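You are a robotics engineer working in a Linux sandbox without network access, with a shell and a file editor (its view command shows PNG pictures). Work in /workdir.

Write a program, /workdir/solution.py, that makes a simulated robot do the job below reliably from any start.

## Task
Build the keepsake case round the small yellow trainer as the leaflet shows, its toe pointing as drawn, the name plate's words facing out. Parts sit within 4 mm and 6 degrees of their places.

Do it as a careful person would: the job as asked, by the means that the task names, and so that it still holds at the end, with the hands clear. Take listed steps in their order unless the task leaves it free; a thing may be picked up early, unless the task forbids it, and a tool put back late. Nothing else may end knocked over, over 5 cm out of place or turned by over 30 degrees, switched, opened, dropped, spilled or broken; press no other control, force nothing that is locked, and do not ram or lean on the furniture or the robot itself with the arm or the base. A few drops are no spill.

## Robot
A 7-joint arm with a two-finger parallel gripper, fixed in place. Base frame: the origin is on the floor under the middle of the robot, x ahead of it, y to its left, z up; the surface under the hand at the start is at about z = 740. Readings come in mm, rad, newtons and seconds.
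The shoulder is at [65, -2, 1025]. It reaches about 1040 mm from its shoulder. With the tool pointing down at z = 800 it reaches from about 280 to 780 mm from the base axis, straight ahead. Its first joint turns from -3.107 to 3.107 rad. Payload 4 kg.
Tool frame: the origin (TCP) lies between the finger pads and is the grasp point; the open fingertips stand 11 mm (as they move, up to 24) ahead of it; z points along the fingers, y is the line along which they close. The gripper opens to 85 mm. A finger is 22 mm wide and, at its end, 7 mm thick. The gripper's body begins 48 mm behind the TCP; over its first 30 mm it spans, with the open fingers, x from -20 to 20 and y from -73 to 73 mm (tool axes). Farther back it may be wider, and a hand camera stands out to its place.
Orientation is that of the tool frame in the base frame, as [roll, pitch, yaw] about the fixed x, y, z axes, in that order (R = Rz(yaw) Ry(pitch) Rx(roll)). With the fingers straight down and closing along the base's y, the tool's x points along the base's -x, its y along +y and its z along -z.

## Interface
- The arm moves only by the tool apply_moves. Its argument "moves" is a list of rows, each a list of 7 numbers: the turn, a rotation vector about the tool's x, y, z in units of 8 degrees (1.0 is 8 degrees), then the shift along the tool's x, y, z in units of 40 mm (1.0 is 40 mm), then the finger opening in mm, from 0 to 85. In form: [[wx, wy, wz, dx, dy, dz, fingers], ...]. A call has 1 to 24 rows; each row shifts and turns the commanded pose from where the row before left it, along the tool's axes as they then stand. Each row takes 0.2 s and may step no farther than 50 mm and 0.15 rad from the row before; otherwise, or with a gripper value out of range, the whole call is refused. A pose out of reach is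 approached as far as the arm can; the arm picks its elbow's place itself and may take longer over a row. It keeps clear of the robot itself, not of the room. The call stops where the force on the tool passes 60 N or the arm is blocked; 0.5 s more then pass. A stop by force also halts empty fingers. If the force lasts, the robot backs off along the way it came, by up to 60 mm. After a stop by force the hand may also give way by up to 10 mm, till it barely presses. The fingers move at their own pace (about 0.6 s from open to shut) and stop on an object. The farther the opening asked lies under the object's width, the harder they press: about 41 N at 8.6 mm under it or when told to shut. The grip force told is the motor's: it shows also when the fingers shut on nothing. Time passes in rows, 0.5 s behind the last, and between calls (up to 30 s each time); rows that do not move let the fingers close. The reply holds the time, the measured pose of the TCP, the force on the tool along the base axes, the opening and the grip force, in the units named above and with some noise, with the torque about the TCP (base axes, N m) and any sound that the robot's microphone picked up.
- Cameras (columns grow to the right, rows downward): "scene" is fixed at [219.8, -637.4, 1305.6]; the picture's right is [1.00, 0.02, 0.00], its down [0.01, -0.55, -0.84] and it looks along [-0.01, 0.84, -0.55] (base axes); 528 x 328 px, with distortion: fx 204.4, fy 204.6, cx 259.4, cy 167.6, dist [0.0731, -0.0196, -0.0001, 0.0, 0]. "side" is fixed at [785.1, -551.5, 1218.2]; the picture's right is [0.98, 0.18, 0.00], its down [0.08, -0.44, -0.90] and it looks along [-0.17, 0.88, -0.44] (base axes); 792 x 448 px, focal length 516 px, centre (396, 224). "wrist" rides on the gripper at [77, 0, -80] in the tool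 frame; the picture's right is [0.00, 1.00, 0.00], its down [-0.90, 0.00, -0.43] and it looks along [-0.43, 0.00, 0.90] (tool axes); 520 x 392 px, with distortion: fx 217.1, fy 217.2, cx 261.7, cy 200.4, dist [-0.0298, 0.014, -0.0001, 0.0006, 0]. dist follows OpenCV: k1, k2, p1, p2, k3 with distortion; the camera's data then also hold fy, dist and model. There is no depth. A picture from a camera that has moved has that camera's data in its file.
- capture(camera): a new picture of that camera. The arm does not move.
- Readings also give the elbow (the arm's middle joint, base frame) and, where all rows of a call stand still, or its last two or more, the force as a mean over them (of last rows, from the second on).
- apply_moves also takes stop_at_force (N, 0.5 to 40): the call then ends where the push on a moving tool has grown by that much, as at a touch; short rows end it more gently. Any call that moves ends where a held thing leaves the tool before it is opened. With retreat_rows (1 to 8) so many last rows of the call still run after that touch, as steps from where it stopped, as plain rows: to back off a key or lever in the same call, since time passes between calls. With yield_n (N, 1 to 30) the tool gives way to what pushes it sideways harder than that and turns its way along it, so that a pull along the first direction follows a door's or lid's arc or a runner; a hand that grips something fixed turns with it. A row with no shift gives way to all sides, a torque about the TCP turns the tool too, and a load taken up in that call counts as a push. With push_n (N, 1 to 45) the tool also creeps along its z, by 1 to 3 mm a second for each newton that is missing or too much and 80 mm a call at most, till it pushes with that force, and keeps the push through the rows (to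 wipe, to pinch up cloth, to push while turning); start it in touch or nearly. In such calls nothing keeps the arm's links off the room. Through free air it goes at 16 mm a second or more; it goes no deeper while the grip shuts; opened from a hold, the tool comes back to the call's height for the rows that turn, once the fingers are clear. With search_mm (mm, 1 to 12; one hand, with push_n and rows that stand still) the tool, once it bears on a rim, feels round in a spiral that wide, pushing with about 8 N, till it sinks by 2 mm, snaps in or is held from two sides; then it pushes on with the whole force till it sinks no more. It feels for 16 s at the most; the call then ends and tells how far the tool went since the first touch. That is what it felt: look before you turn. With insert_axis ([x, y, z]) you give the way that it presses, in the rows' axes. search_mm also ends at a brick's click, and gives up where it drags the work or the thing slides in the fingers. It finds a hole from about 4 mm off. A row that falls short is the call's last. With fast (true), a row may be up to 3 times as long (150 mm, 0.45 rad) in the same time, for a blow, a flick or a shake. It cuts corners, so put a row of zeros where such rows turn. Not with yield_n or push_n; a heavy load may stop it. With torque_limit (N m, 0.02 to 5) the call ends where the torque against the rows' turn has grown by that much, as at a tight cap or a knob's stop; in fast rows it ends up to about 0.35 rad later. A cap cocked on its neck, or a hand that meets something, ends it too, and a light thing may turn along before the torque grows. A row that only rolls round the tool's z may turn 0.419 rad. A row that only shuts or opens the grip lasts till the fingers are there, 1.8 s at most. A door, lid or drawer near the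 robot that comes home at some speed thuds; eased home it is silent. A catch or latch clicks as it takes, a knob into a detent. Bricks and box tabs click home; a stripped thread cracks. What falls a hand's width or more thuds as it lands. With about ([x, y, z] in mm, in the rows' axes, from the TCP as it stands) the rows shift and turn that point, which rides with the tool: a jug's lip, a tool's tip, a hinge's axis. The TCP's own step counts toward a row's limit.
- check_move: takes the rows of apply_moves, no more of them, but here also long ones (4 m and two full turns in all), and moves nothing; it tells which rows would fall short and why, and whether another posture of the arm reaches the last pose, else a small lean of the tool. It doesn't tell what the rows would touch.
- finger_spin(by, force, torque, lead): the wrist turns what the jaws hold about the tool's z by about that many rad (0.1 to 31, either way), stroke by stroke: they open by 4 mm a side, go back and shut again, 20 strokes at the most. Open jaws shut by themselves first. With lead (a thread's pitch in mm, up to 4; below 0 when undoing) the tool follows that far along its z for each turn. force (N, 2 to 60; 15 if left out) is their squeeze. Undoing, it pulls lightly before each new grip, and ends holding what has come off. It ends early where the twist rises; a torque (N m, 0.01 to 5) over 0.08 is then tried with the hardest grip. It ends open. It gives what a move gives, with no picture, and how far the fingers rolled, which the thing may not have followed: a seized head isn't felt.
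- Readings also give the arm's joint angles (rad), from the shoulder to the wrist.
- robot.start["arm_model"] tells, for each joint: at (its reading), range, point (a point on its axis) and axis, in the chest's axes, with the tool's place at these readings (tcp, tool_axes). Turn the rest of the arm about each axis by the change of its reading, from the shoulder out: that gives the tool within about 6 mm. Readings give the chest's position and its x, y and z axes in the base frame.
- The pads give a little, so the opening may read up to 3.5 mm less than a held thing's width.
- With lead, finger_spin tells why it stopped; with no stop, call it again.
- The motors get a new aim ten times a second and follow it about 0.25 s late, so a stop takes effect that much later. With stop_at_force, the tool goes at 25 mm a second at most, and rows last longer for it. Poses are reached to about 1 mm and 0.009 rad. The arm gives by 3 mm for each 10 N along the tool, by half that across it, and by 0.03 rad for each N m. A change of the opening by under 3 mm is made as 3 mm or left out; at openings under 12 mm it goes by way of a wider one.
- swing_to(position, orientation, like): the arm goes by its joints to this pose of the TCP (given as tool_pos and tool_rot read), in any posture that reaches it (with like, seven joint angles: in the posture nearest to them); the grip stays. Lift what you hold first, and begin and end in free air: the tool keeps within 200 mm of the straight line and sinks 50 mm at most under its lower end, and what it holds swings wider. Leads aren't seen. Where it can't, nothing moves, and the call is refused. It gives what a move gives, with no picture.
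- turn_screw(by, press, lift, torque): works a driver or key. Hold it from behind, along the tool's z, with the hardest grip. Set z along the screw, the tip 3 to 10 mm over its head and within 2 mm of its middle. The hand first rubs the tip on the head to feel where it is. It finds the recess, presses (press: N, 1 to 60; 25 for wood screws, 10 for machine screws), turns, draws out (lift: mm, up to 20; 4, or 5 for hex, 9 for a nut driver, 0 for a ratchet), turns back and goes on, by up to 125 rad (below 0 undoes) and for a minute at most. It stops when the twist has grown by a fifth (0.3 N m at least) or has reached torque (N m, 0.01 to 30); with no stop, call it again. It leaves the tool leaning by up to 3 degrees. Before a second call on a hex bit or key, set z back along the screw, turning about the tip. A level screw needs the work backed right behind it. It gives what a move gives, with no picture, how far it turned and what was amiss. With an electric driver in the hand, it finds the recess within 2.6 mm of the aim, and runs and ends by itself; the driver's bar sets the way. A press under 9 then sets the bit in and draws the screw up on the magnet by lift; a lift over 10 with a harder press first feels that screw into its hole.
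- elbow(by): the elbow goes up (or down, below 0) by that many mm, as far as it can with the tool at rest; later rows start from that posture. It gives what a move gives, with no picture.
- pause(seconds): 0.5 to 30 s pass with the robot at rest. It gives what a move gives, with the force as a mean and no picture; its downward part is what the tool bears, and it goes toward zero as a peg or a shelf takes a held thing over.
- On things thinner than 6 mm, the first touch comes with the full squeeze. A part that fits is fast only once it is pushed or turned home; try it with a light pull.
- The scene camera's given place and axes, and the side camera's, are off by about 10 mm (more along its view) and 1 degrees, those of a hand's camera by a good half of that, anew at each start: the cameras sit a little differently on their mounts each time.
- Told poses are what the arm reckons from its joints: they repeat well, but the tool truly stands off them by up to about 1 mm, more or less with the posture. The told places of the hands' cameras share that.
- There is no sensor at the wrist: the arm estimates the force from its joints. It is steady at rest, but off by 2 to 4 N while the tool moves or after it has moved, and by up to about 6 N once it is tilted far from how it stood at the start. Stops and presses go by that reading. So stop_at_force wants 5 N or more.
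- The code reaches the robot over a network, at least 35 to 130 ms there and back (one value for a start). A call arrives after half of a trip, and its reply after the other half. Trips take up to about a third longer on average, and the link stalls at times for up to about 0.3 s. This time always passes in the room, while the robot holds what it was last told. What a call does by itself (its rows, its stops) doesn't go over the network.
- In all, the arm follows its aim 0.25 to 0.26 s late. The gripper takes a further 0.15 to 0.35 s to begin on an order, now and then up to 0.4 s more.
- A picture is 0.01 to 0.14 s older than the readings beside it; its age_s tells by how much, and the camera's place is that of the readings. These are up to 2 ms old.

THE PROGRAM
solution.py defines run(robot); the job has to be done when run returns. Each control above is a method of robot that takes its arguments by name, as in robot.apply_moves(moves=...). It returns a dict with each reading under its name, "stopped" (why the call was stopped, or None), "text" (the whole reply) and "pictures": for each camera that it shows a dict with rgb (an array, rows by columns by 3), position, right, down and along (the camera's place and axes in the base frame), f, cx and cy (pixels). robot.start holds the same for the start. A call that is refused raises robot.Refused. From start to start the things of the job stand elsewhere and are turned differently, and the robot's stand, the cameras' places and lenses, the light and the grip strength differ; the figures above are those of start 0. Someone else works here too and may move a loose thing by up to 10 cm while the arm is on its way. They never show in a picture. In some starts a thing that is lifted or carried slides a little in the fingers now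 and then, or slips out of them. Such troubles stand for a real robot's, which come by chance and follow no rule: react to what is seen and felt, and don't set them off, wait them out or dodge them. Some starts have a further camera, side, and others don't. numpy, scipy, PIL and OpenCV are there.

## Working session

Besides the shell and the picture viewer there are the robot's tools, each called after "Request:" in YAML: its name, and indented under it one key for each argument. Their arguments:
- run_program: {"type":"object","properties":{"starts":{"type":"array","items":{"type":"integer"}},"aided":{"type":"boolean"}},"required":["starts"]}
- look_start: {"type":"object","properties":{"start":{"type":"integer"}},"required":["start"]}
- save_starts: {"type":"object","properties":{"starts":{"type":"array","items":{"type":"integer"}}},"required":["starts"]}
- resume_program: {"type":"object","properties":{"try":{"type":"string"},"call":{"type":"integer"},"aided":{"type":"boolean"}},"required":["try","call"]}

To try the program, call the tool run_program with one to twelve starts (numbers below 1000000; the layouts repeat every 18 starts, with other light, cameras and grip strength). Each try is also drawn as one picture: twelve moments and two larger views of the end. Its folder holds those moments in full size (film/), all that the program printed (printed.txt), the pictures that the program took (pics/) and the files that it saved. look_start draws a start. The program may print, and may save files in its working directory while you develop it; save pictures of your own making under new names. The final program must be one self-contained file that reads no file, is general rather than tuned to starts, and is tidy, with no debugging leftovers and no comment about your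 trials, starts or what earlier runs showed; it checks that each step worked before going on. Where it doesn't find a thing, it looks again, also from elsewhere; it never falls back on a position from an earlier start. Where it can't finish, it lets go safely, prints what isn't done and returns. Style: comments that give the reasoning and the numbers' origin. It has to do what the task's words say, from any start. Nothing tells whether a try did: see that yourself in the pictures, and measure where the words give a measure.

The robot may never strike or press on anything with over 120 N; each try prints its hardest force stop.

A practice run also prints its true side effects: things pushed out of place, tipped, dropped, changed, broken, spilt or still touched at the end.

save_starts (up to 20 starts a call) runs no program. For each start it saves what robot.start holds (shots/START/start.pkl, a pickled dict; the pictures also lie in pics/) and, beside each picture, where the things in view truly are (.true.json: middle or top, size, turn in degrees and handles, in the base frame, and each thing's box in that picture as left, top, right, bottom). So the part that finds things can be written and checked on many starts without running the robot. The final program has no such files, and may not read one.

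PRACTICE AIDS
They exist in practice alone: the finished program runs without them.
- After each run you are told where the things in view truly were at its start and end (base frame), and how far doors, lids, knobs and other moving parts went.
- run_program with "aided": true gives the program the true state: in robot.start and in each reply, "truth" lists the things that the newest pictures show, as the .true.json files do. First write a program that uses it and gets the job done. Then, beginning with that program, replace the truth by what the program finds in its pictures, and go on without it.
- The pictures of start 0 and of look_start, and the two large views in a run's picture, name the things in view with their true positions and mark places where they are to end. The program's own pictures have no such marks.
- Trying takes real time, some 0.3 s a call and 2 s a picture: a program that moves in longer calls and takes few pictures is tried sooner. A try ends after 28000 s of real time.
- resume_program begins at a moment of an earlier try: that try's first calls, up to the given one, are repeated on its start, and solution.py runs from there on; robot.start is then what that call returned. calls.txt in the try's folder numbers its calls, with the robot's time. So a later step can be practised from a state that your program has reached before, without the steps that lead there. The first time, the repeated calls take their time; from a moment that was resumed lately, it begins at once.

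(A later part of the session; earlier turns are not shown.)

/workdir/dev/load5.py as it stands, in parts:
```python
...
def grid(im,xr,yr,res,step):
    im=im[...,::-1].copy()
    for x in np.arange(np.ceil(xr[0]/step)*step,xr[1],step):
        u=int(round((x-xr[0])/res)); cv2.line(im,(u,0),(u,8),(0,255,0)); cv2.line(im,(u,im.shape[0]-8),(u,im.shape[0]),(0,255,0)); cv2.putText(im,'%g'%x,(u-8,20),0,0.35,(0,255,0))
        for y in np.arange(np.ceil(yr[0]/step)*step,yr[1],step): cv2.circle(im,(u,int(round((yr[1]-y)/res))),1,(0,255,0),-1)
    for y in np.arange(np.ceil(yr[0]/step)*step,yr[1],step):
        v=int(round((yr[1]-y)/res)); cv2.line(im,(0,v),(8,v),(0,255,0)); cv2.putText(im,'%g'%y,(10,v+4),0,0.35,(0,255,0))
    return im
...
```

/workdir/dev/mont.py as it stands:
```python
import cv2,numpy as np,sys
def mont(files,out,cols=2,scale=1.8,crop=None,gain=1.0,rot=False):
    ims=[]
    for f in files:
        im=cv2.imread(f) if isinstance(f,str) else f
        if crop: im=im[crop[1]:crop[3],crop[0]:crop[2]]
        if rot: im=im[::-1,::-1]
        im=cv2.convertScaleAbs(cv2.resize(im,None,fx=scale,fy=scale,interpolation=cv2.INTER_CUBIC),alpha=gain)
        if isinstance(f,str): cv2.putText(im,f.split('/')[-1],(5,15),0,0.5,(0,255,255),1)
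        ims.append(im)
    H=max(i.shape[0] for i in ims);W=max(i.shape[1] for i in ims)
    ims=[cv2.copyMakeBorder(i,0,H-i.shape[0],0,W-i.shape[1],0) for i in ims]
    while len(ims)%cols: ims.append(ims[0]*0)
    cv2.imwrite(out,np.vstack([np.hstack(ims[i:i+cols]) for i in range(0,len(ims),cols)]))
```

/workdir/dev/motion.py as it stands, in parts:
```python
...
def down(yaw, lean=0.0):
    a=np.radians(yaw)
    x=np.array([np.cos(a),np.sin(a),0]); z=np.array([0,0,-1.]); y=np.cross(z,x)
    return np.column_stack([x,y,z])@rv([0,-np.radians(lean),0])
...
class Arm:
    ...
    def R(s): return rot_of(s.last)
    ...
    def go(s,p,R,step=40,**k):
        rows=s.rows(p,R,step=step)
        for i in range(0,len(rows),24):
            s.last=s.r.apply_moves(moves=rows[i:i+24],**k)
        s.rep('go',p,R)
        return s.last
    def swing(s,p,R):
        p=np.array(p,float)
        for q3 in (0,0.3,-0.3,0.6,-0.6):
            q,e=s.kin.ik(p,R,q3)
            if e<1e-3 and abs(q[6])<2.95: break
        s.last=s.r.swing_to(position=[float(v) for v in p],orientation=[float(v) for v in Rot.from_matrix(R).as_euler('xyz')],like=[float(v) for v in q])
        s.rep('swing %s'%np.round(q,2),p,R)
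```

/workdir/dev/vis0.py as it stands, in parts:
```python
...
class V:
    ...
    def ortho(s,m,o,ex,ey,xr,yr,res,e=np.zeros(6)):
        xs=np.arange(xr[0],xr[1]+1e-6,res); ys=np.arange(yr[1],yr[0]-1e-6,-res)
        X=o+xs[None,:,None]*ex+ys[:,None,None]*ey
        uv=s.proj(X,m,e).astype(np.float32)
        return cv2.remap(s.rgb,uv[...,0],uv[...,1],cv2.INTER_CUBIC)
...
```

Request:
run_program:
  starts: [2,5,8,9,11,13]
  aided: true

```text
start 2: the program ran to its end; ended at 124 s after 78 calls; force stops 0; side effects: none; picture: runs/009_start2/film.png
truly, at the start (base frame, mm): oak case base middle [589.0, 336.0, 750.0], turned 56.0 degrees; case back wall middle [369.0, 552.0, 809.0], turned 41.0 degrees; grooved post middle [669.0, 122.0, 809.0], turned -46.0 degrees; grooved post middle [710.0, 78.0, 809.0], turned -46.0 degrees; small yellow trainer middle [784.0, 189.0, 785.0], turned 44.0 degrees; short pane middle [405.0, 402.0, 799.0], turned 41.0 degrees; short pane middle [512.0, 493.0, 799.0], turned 41.0 degrees; long pane middle [413.0, 501.0, 799.0], turned 41.0 degrees; name plate middle [651.0, 64.0, 764.0], turned -46.0 degrees; oak case lid middle [915.0, 26.0, 767.0], turned 82.0 degrees; pane rack middle [414.0, 499.0, 753.0], turned -49.0 degrees
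truly, at the end (base frame, mm): oak case base middle [589.0, 336.0, 750.0], turned 56.0 degrees; case back wall middle [369.0, 552.0, 809.0], turned 41.0 degrees; grooved post middle [669.0, 122.0, 809.0], turned -46.0 degrees; grooved post middle [710.0, 78.0, 809.0], turned -46.0 degrees; small yellow trainer middle [784.0, 189.0, 785.0], turned 44.0 degrees; short pane middle [405.0, 402.0, 799.0], turned 41.0 degrees; short pane middle [512.0, 493.0, 799.0], turned 41.0 degrees; long pane middle [413.0, 501.0, 799.0], turned 41.0 degrees; name plate middle [651.0, 64.0, 764.0], turned -46.0 degrees; oak case lid middle [915.0, 26.0, 767.0], turned 82.0 degrees; case lid board middle [795.0, 97.0, 752.0], turned -46.0 degrees
refused [ 743.77373115  111.88564304 1044.        ] 44.0 0 it found no way there; nothing moved
refused [782.63918346 191.12248179 934.        ] -46.0 0 it found no way there; nothing moved
{'grooved post': 2, 'short pane': 2}

start 5: the program ran to its end; ended at 131 s after 79 calls; force stops 0; side effects: none; picture: runs/009_start5/film.png
truly, at the start (base frame, mm): oak case base middle [474.0, 343.0, 750.0], turned 147.0 degrees; case back wall middle [258.0, 625.0, 809.0], turned 50.0 degrees; grooved post middle [608.0, 188.0, 809.0], turned -42.0 degrees; grooved post middle [652.0, 148.0, 809.0], turned -42.0 degrees; small yellow trainer middle [718.0, 263.0, 785.0], turned 48.0 degrees; short pane middle [318.0, 482.0, 799.0], turned 50.0 degrees; short pane middle [408.0, 589.0, 799.0], turned 50.0 degrees; long pane middle [310.0, 581.0, 799.0], turned 50.0 degrees; name plate middle [594.0, 129.0, 764.0], turned -42.0 degrees; oak case lid middle [806.0, 49.0, 767.0], turned -100.0 degrees; case lid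 board middle [736.0, 173.0, 752.0], turned -42.0 degrees
truly, at the end (base frame, mm): oak case base middle [474.0, 343.0, 750.0], turned 147.0 degrees; case back wall middle [258.0, 625.0, 809.0], turned 50.0 degrees; grooved post middle [608.0, 188.0, 809.0], turned -42.0 degrees; grooved post middle [652.0, 148.0, 809.0], turned -42.0 degrees; small yellow trainer middle [718.0, 263.0, 785.0], turned 48.0 degrees; short pane middle [318.0, 482.0, 799.0], turned 50.0 degrees; short pane middle [408.0, 589.0, 799.0], turned 50.0 degrees; long pane middle [310.0, 581.0, 799.0], turned 50.0 degrees; name plate middle [594.0, 129.0, 764.0], turned -42.0 degrees; oak case lid middle [806.0, 49.0, 767.0], turned -100.0 degrees; case lid board middle [736.0, 173.0, 752.0], turned -42.0 degrees
refused [716.45090096 264.99550306 934.        ] -42.0 0 it found no way there; nothing moved
{'grooved post': 2, 'short pane': 2}

start 8: the program ran to its end; ended at 119 s after 78 calls; force stops 0; side effects: none; picture: runs/009_start8/film.png
truly, at the start (base frame, mm): oak case base middle [607.0, 282.0, 750.0], turned 70.0 degrees; case back wall middle [360.0, 518.0, 809.0], turned 56.0 degrees; grooved post middle [705.0, 70.0, 809.0], turned -46.0 degrees; grooved post middle [747.0, 27.0, 809.0], turned -46.0 degrees; small yellow trainer middle [820.0, 138.0, 785.0], turned 44.0 degrees; short pane middle [434.0, 383.0, 799.0], turned 56.0 degrees; short pane middle [513.0, 498.0, 799.0], turned 56.0 degrees; long pane middle [416.0, 480.0, 799.0], turned 56.0 degrees; name plate middle [688.0, 12.0, 764.0], turned -46.0 degrees; oak case lid middle [952.0, -16.0, 767.0], turned -62.0 degrees
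truly, at the end (base frame, mm): oak case base middle [607.0, 282.0, 750.0], turned 70.0 degrees; case back wall middle [360.0, 518.0, 809.0], turned 56.0 degrees; grooved post middle [705.0, 70.0, 809.0], turned -46.0 degrees; grooved post middle [747.0, 27.0, 809.0], turned -46.0 degrees; small yellow trainer middle [820.0, 138.0, 785.0], turned 44.0 degrees; short pane middle [434.0, 383.0, 799.0], turned 56.0 degrees; short pane middle [513.0, 498.0, 799.0], turned 56.0 degrees; long pane middle [416.0, 480.0, 799.0], turned 56.0 degrees; name plate middle [688.0, 12.0, 764.0], turned -46.0 degrees; oak case lid middle [952.0, -16.0, 767.0], turned -62.0 degrees; case lid board middle [832.0, 47.0, 752.0], turned -46.0 degrees
refused [ 780.77373115   59.88564304 1044.        ] 44.0 0 it found no way there; nothing moved
refused [819.63918346 139.12248179 934.        ] -46.0 0 it found no way there; nothing moved
{'grooved post': 2, 'short pane': 2}

start 9: the program ran to its end; ended at 137 s after 82 calls; force stops 0; side effects: none; picture: runs/009_start9/film.png
truly, at the start (base frame, mm): oak case base middle [434.0, 272.0, 750.0], turned -132.0 degrees; case back wall middle [231.0, 480.0, 809.0], turned 42.0 degrees; grooved post middle [539.0, 14.0, 809.0], turned -38.0 degrees; grooved post middle [586.0, -22.0, 809.0], turned -38.0 degrees; small yellow trainer middle [643.0, 98.0, 785.0], turned 52.0 degrees; short pane middle [271.0, 331.0, 799.0], turned 42.0 degrees; short pane middle [375.0, 424.0, 799.0], turned 42.0 degrees; long pane middle [276.0, 430.0, 799.0], turned 42.0 degrees; name plate middle [530.0, -46.0, 764.0], turned -38.0 degrees; oak case lid middle [777.0, -58.0, 767.0], turned -33.0 degrees; case lid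 board middle [668.0, 10.0, 752.0], turned -38.0 degrees; leaflet middle [701.0, 394.0, 873.0], turned -44.0 degrees
truly, at the end (base frame, mm): oak case base middle [434.0, 272.0, 750.0], turned -132.0 degrees; case back wall middle [231.0, 480.0, 809.0], turned 42.0 degrees; grooved post middle [539.0, 14.0, 809.0], turned -38.0 degrees; grooved post middle [586.0, -22.0, 809.0], turned -38.0 degrees; small yellow trainer middle [643.0, 98.0, 785.0], turned 52.0 degrees; short pane middle [271.0, 331.0, 799.0], turned 42.0 degrees; short pane middle [375.0, 424.0, 799.0], turned 42.0 degrees; long pane middle [276.0, 430.0, 799.0], turned 42.0 degrees; name plate middle [530.0, -46.0, 764.0], turned -38.0 degrees; oak case lid middle [777.0, -58.0, 767.0], turned -33.0 degrees; case lid board middle [668.0, 10.0, 752.0], turned -38.0 degrees
{'grooved post': 2, 'short pane': 2}

start 11: the program ran to its end; ended at 134 s after 82 calls; force stops 0; side effects: none; picture: runs/009_start11/film.png
truly, at the start (base frame, mm): oak case base middle [336.0, 259.0, 750.0], turned 46.0 degrees; case back wall middle [162.0, 521.0, 809.0], turned 43.0 degrees; grooved post middle [485.0, 66.0, 809.0], turned -43.0 degrees; grooved post middle [529.0, 25.0, 809.0], turned -43.0 degrees; small yellow trainer middle [596.0, 140.0, 785.0], turned 47.0 degrees; short pane middle [206.0, 373.0, 799.0], turned 43.0 degrees; short pane middle [308.0, 468.0, 799.0], turned 43.0 degrees; long pane middle [209.0, 472.0, 799.0], turned 43.0 degrees; name plate middle [471.0, 7.0, 764.0], turned -43.0 degrees; oak case lid middle [740.0, -17.0, 767.0], turned 147.0 degrees; pane rack middle [210.0, 470.0, 753.0], turned -47.0 degrees
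truly, at the end (base frame, mm): oak case base middle [336.0, 259.0, 750.0], turned 46.0 degrees; case back wall middle [162.0, 521.0, 809.0], turned 43.0 degrees; grooved post middle [485.0, 66.0, 809.0], turned -43.0 degrees; grooved post middle [529.0, 25.0, 809.0], turned -43.0 degrees; small yellow trainer middle [596.0, 140.0, 785.0], turned 47.0 degrees; short pane middle [206.0, 373.0, 799.0], turned 43.0 degrees; short pane middle [308.0, 468.0, 799.0], turned 43.0 degrees; long pane middle [209.0, 472.0, 799.0], turned 43.0 degrees; name plate middle [471.0, 7.0, 764.0], turned -43.0 degrees; oak case lid middle [740.0, -17.0, 767.0], turned 147.0 degrees; case lid board middle [613.0, 50.0, 752.0], turned -43.0 degrees
{'grooved post': 2, 'short pane': 2}

start 13: the program ran to its end; ended at 134 s after 79 calls; force stops 0; side effects: none; picture: runs/009_start13/film.png
truly, at the start (base frame, mm): oak case base middle [461.0, 404.0, 750.0], turned -51.0 degrees; case back wall middle [231.0, 684.0, 809.0], turned 36.0 degrees; grooved post middle [548.0, 217.0, 809.0], turned -43.0 degrees; grooved post middle [592.0, 176.0, 809.0], turned -43.0 degrees; small yellow trainer middle [659.0, 291.0, 785.0], turned 47.0 degrees; short pane middle [255.0, 531.0, 799.0], turned 36.0 degrees; short pane middle [368.0, 613.0, 799.0], turned 36.0 degrees; long pane middle [271.0, 629.0, 799.0], turned 36.0 degrees; name plate middle [534.0, 158.0, 764.0], turned -43.0 degrees; oak case lid middle [819.0, 144.0, 764.0], turned -94.0 degrees; case lid board middle [676.0, 201.0, 752.0], turned -43.0 degrees; pane rack middle [272.0, 627.0, 753.0], turned -54.0 degrees
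truly, at the end (base frame, mm): oak case base middle [461.0, 404.0, 750.0], turned -51.0 degrees; case back wall middle [231.0, 684.0, 809.0], turned 36.0 degrees; grooved post middle [548.0, 217.0, 809.0], turned -43.0 degrees; grooved post middle [592.0, 176.0, 809.0], turned -43.0 degrees; small yellow trainer middle [659.0, 291.0, 785.0], turned 47.0 degrees; short pane middle [255.0, 531.0, 799.0], turned 36.0 degrees; short pane middle [368.0, 613.0, 799.0], turned 36.0 degrees; long pane middle [271.0, 629.0, 799.0], turned 36.0 degrees; name plate middle [534.0, 158.0, 764.0], turned -43.0 degrees; oak case lid middle [819.0, 144.0, 764.0], turned -94.0 degrees; case lid board middle [676.0, 201.0, 752.0], turned -43.0 degrees
refused [231. 684. 919.] 36.0 0 it found no way there; nothing moved
{'grooved post': 2, 'short pane': 2}
```

```bash
cd /workdir; ls runs
```

```text
002_start1
003_start1
004_start1
005_start1
006_start1
007_start1
008_start1
009_start11
009_start13
009_start2
009_start5
009_start8
009_start9
```

```bash
cd /workdir
cat dev/motion.py > solution.py; cat >> solution.py <<'EOF'
def run(robot):
    a=Arm(robot); a.rep=lambda *k:None; log={}
    for n,h,g in (('x85',0,85),('y85',90,85),('y20',90,20),('y0',90,0)):
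        a.swing([620,-330,960],down(h+10)); a.last=robot.apply_moves(moves=[[0,0,0,0,0,0,g]]); a.last=robot.pause(seconds=0.5)
        r=robot.capture(camera='side'); r['last']=a.last; log[n]=r
        r=robot.capture(camera='wrist'); r['last']=a.last; log[n+'w']=r
    pickle.dump(log,open('log.pkl','wb'))
    a.swing([650,0,960],down(0))
    for x in (720,735,745,750,755,760):
        print(x,robot.check_move(moves=[[0,0,0,(x-650)/40,0,0,85]])['text'][:200])
    for x in (720,730,740,745,750,755,760):
        a.go([x,0,960],down(0),step=10); print(x,a.last['tool_pos'],a.last['tool_rot'],a.last['joint angles'],a.last['stopped'],a.last['wrist_force'])
EOF
```

```text
(no output)
```

Request:
run_program:
  starts: [1]

```text
start 1: the program ran to its end; ended at 39 s after 34 calls; force stops 0; side effects: none; picture: runs/010_start1/film.png
truly, at the start (base frame, mm): oak case base middle [448.0, 219.0, 750.0], turned 22.0 degrees; case back wall middle [228.0, 447.0, 809.0], turned 49.0 degrees; grooved post middle [543.0, -5.0, 809.0], turned -37.0 degrees; grooved post middle [591.0, -41.0, 809.0], turned -37.0 degrees; small yellow trainer middle [646.0, 81.0, 785.0], turned 53.0 degrees; short pane middle [286.0, 303.0, 799.0], turned 49.0 degrees; short pane middle [378.0, 408.0, 799.0], turned 49.0 degrees; long pane middle [279.0, 402.0, 799.0], turned 49.0 degrees; name plate middle [535.0, -65.0, 764.0], turned -37.0 degrees; oak case lid middle [805.0, -52.0, 767.0], turned 11.0 degrees; pane rack middle [281.0, 400.0, 753.0], turned -41.0 degrees; leaflet middle [665.0, 410.0, 873.0], turned -47.0 degrees; case lid board middle [672.0, -8.0, 752.0], turned -37.0 degrees
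truly, at the end (base frame, mm): oak case base middle [448.0, 219.0, 750.0], turned 22.0 degrees; case back wall middle [228.0, 447.0, 809.0], turned 49.0 degrees; grooved post middle [543.0, -5.0, 809.0], turned -37.0 degrees; grooved post middle [591.0, -41.0, 809.0], turned -37.0 degrees; small yellow trainer middle [646.0, 81.0, 785.0], turned 53.0 degrees; short pane middle [286.0, 303.0, 799.0], turned 49.0 degrees; short pane middle [378.0, 408.0, 799.0], turned 49.0 degrees; long pane middle [279.0, 402.0, 799.0], turned 49.0 degrees; name plate middle [535.0, -65.0, 764.0], turned -37.0 degrees; oak case lid middle [805.0, -52.0, 767.0], turned 11.0 degrees; case lid board middle [672.0, -8.0, 752.0], turned -37.0 degrees; leaflet middle [665.0, 410.0, 873.0], turned -47.0 degrees
720 every row is in reach
735 every row is in reach
745 every row is in reach
750 every row is in reach
755 every row is in reach
760 would fall short: row 1 (row 1: joint 4 at its end (1 is at the shoulder); short by 6.0 mm and 0.0 rad; no clear posture reaches the last pose from here; it does with the tool turned by [0.0, -0.262, 
720 [718.9, 0.0, 959.7] [3.14, 0.003, -0.004] [0.007, 0.963, 0.028, 0.592, -0.021, 1.59, 0.007] None [-0.3, -1.1, 0.3]
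730 [729.9, 0.3, 960.1] [-3.135, 0.0, -0.002] [0.0, 1.009, 0.026, 0.496, -0.028, 1.637, 0.009] None [0.6, -1.2, -0.1]
740 [740.6, -0.1, 960.5] [3.14, 0.0, -0.002] [0.003, 1.068, 0.031, 0.365, -0.026, 1.709, 0.005] None [0.4, 0.3, 0.5]
745 [744.3, 0.0, 959.9] [3.14, -0.002, 0.007] [0.003, 1.093, 0.031, 0.316, -0.026, 1.731, 0.014] None [0.5, -1.0, 0.3]
750 [750.4, -0.8, 960.4] [3.14, -0.004, -0.002] [0.002, 1.148, 0.035, 0.19, -0.031, 1.801, 0.005] None [-0.1, -1.0, 0.3]
755 [754.0, -0.1, 959.5] [3.14, -0.002, 0.0] [0.0, 1.211, 0.04, 0.045, -0.038, 1.881, 0.003] None [1.4, -1.3, 0.2]
760 [754.1, 1.0, 959.1] [3.14, -0.003, 0.0] [0.002, 1.21, 0.04, 0.052, -0.038, 1.876, 0.002] None [1.3, -1.1, 0.0]
```

```bash
cd /workdir; cat > dev/t.py <<'EOF'
from load5 import *
from scipy.spatial.transform import Rotation as Rot
log=pickle.load(open('runs/010_start1/log.pkl','rb')); ims=[]
for n,ax in (('x85',0),('y85',1),('y20',1),('y0',1)):
    v=V(log[n]['pictures']['side']); l=log[n]['last']; R=Rot.from_euler('xyz',l['tool_rot']).as_matrix()
    xr,yr=(-120,120),(-50,260)
    ims.append(grid(v.ortho(np.zeros(6),np.array(l['tool_pos']),R[:,ax],-R[:,2],xr,yr,0.5),xr,yr,0.5,20))
mont(ims,'pics/a.png',cols=4,scale=1,gain=1.6)
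EOF
python3 dev/t.py
```

```text
(no output)
```

View /workdir/pics/a.png

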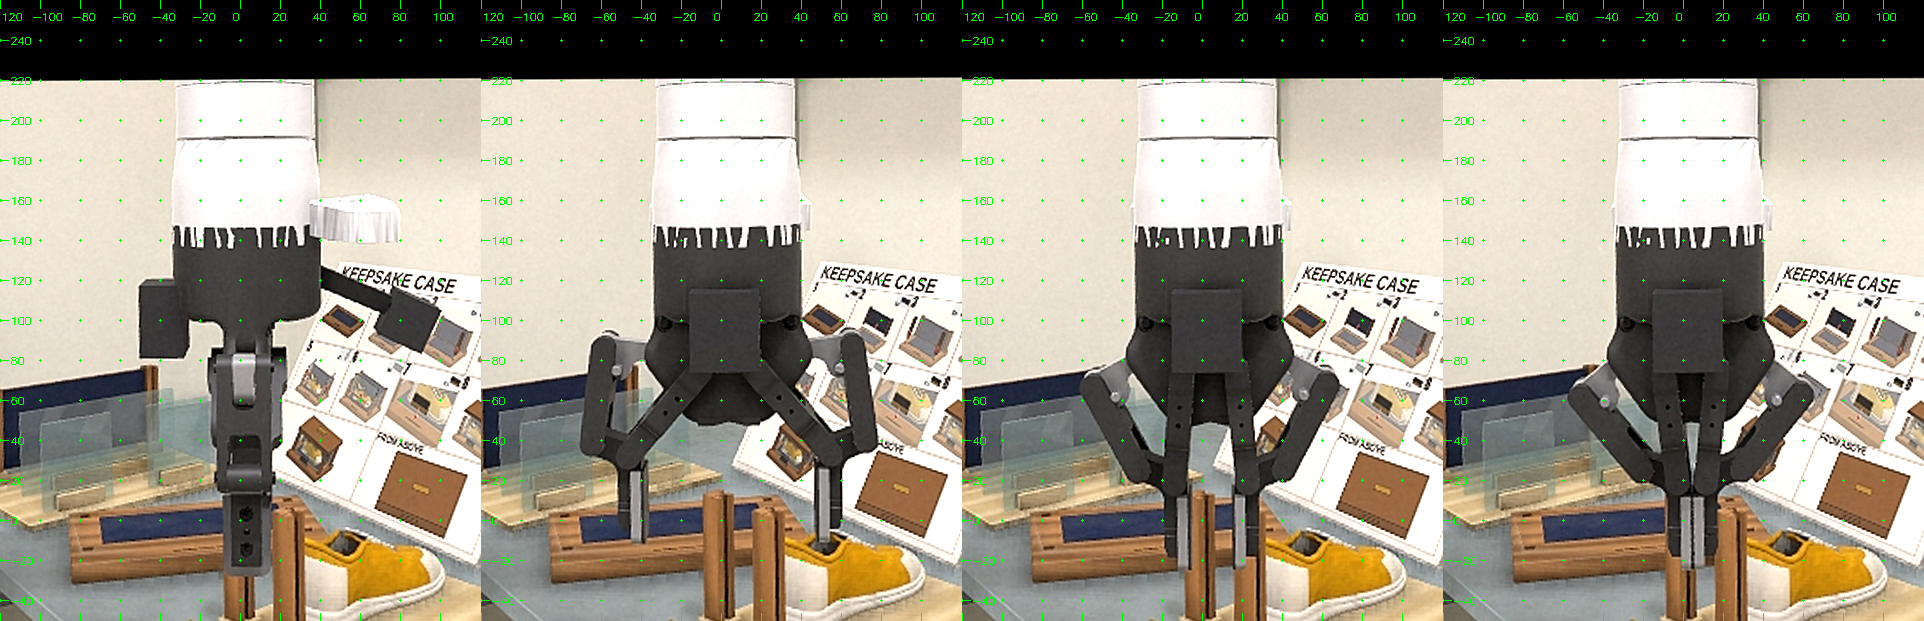

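```bash
cd /workdir && ls dev runs && cat dev/motion.py && cat dev/vis0.py
```

```text
dev:
cal0.py
cal1.py
load5.py
m1.pkl
mont.py
motion.py
shoe3d.py
shoeC.pkl
t.py
vis0.py

runs:
002_start1
003_start1
004_start1
005_start1
006_start1
007_start1
008_start1
009_start11
009_start13
009_start2
009_start5
009_start8
009_start9
010_start1
import numpy as np, cv2, pickle
from scipy.spatial.transform import Rotation as Rot

def rot_of(r): return Rot.from_euler('xyz', r['tool_rot']).as_matrix()
def rv(w): return Rot.from_rotvec(w).as_matrix()
def down(yaw, lean=0.0):
    a=np.radians(yaw)
    x=np.array([np.cos(a),np.sin(a),0]); z=np.array([0,0,-1.]); y=np.cross(z,x)
    return np.column_stack([x,y,z])@rv([0,-np.radians(lean),0])
class Kin:
    def __init__(s,start):
        m=start['arm_model']; C=np.array(start['chest axes']).T; o=np.array(start['chest position'])
        s.q0=np.array(m['at']); s.lim=np.array(m['range'])
        s.pt=np.array(m['point'])@C.T+o; s.ax=np.array(m['axis'])@C.T; s.ax/=np.linalg.norm(s.ax,axis=1)[:,None]
        s.tcp=C@np.array(m['tcp'])+o; s.R0=rot_of(start)
    def fk(s,q):
        R=np.eye(3); t=np.zeros(3); P=[];A=[]
        for i in range(7):
            p=R@s.pt[i]+t; a=R@s.ax[i]; P.append(p);A.append(a)
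            Q=cv2.Rodrigues(a*(q[i]-s.q0[i]))[0]; R=Q@R; t=Q@(t-p)+p
        p=R@s.tcp+t; A=np.array(A);P=np.array(P)
        return p,R@s.R0,np.vstack([np.cross(A,p-P).T/300,A.T])
    def ik(s,p,R,q3=0.0):
        az=np.arctan2(p[1],p[0]-60); h=np.arctan2(R[0,1],-R[1,1])
        q=np.array([az,0.7,q3,1.3,0,1.15,(h-az+np.pi)%(2*np.pi)-np.pi])
        free=[0,1,3,4,5,6]
        for _ in range(60):
            pp,RR,J=s.fk(q); e=np.r_[(p-pp)/300,cv2.Rodrigues(R@RR.T)[0].ravel()]
            J=J[:,free]; d=J.T@np.linalg.solve(J@J.T+1e-3*np.eye(6),e)
            q[free]+=d*min(1,0.4/max(abs(d).max(),1e-9))
            if abs(e).max()<1e-4: break
        q[6]=(q[6]+np.pi)%(2*np.pi)-np.pi
        return q,abs(e).max()
class Arm:
    def __init__(s,robot):
        s.r=robot; s.last=robot.start; s.grip=85; s.kin=Kin(robot.start) if 'arm_model' in robot.start else None
    @property
    def p(s): return np.array(s.last['tool_pos'],float)
    @property
    def R(s): return rot_of(s.last)
    def rows(s,p,R,p0=None,R0=None,step=40,turn=0.14):
        p0=s.p if p0 is None else p0; R0=s.R if R0 is None else R0
        w=Rot.from_matrix(R0.T@R).as_rotvec(); d=np.array(p)-p0
        n=int(max(1,np.ceil(np.linalg.norm(d)/step),np.ceil(np.linalg.norm(w)/turn)))
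        out=[]
        for i in range(n):
            Ri=R0@Rot.from_rotvec(w*i/n).as_matrix()
            out.append([*(np.degrees(w/n)/8),*(Ri.T@d/n/40),s.grip])
        return [[float(v) for v in r] for r in out]
    def rep(s,tag,p,R):
        print(tag,'t=%.1f'%s.last['clock'],'err',np.round(s.p-p,1),np.degrees(Rot.from_matrix(s.R@R.T).as_rotvec()).round(2),s.last['stopped'],np.round(s.last['joint angles'],2),s.last['wrist_force'])
    def go(s,p,R,step=40,**k):
        rows=s.rows(p,R,step=step)
        for i in range(0,len(rows),24):
            s.last=s.r.apply_moves(moves=rows[i:i+24],**k)
        s.rep('go',p,R)
        return s.last
    def swing(s,p,R):
        p=np.array(p,float)
        for q3 in (0,0.3,-0.3,0.6,-0.6):
            q,e=s.kin.ik(p,R,q3)
            if e<1e-3 and abs(q[6])<2.95: break
        s.last=s.r.swing_to(position=[float(v) for v in p],orientation=[float(v) for v in Rot.from_matrix(R).as_euler('xyz')],like=[float(v) for v in q])
        s.rep('swing %s'%np.round(q,2),p,R)
import numpy as np, cv2, pickle
from scipy.optimize import least_squares
from scipy.ndimage import map_coordinates
def rv(w): return cv2.Rodrigues(np.asarray(w,float))[0]
def Rz(a): return rv([0,0,a])
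class V:
    def __init__(s,pic):
        s.rgb=pic['rgb']; s.c=np.array(pic['position'],float); R=np.column_stack([pic['right'],pic['down'],pic['along']])
        u,_,vt=np.linalg.svd(R); s.R=u@vt
        s.K=np.array([pic['f'],pic.get('fy',pic['f']),pic['cx'],pic['cy']]); s.d=np.array(pic.get('dist',[0]*5),float)
        s.img=s.rgb.astype(np.float32)
    def pose(s,m,e=np.zeros(6)):
        return s.c+s.R@m[:3]+e[:3], rv(e[3:])@s.R@rv(m[3:6])
    def proj(s,X,m,e=np.zeros(6),dk=np.zeros(3)):
        c,R=s.pose(m,e); P=(X-c)@R; x=P[...,0]/P[...,2]; y=P[...,1]/P[...,2]
        k1,k2,p1,p2,k3=s.d; r=x*x+y*y; g=1+(k1+dk[1])*r+(k2+dk[2])*r*r+k3*r**3
        xd=x*g+2*p1*x*y+p2*(r+2*x*x); yd=y*g+p1*(r+2*y*y)+2*p2*x*y
        return np.stack([xd*s.K[0]*(1+dk[0])+s.K[2],yd*s.K[1]*(1+dk[0])+s.K[3]],-1)
    def ortho(s,m,o,ex,ey,xr,yr,res,e=np.zeros(6)):
        xs=np.arange(xr[0],xr[1]+1e-6,res); ys=np.arange(yr[1],yr[0]-1e-6,-res)
        X=o+xs[None,:,None]*ex+ys[:,None,None]*ey
        uv=s.proj(X,m,e).astype(np.float32)
        return cv2.remap(s.rgb,uv[...,0],uv[...,1],cv2.INTER_CUBIC)
def edge_find(v,uv,n,w):
    t=np.stack([-n[:,1],n[:,0]],1); ds=np.arange(-w-1,w+1.01,0.25)
    prof=0
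    for a in (-1,0,1):
        P=(uv[:,None]+ds[None,:,None]*n[:,None]+a*t[:,None]).astype(np.float32)
        prof=prof+cv2.remap(v.img,P[...,0],P[...,1],cv2.INTER_CUBIC)/3
    g=np.linalg.norm(prof[:,6:]-prof[:,:-6],axis=2); dd=ds[3:-3]
    k=g[:,1:-1].argmax(1)+1; i=np.arange(len(uv))
    a,b,c=g[i,k-1],g[i,k],g[i,k+1]; ok=(b>=a)&(b>=c)&(b>12)
    off=dd[k]+0.25*0.5*(a-c)/np.minimum(a-2*b+c,-1e-6)
    return off,ok,b
def gn(res,x,nprior,iters=4,scale=1.0):
    for _ in range(iters):
        r=res(x); J=np.empty((len(r),len(x)))
        for i in range(len(x)):
            d=np.zeros(len(x)); d[i]=1e-6; J[:,i]=(res(x+d)-r)/1e-6
        w=1/(1+(r/scale)**2); w[len(r)-nprior:]=1
        H=J.T@(J*w[:,None]); x=x-np.linalg.solve(H,J.T@(w*r))
    return x,np.sqrt(np.diag(np.linalg.inv(H)))
```

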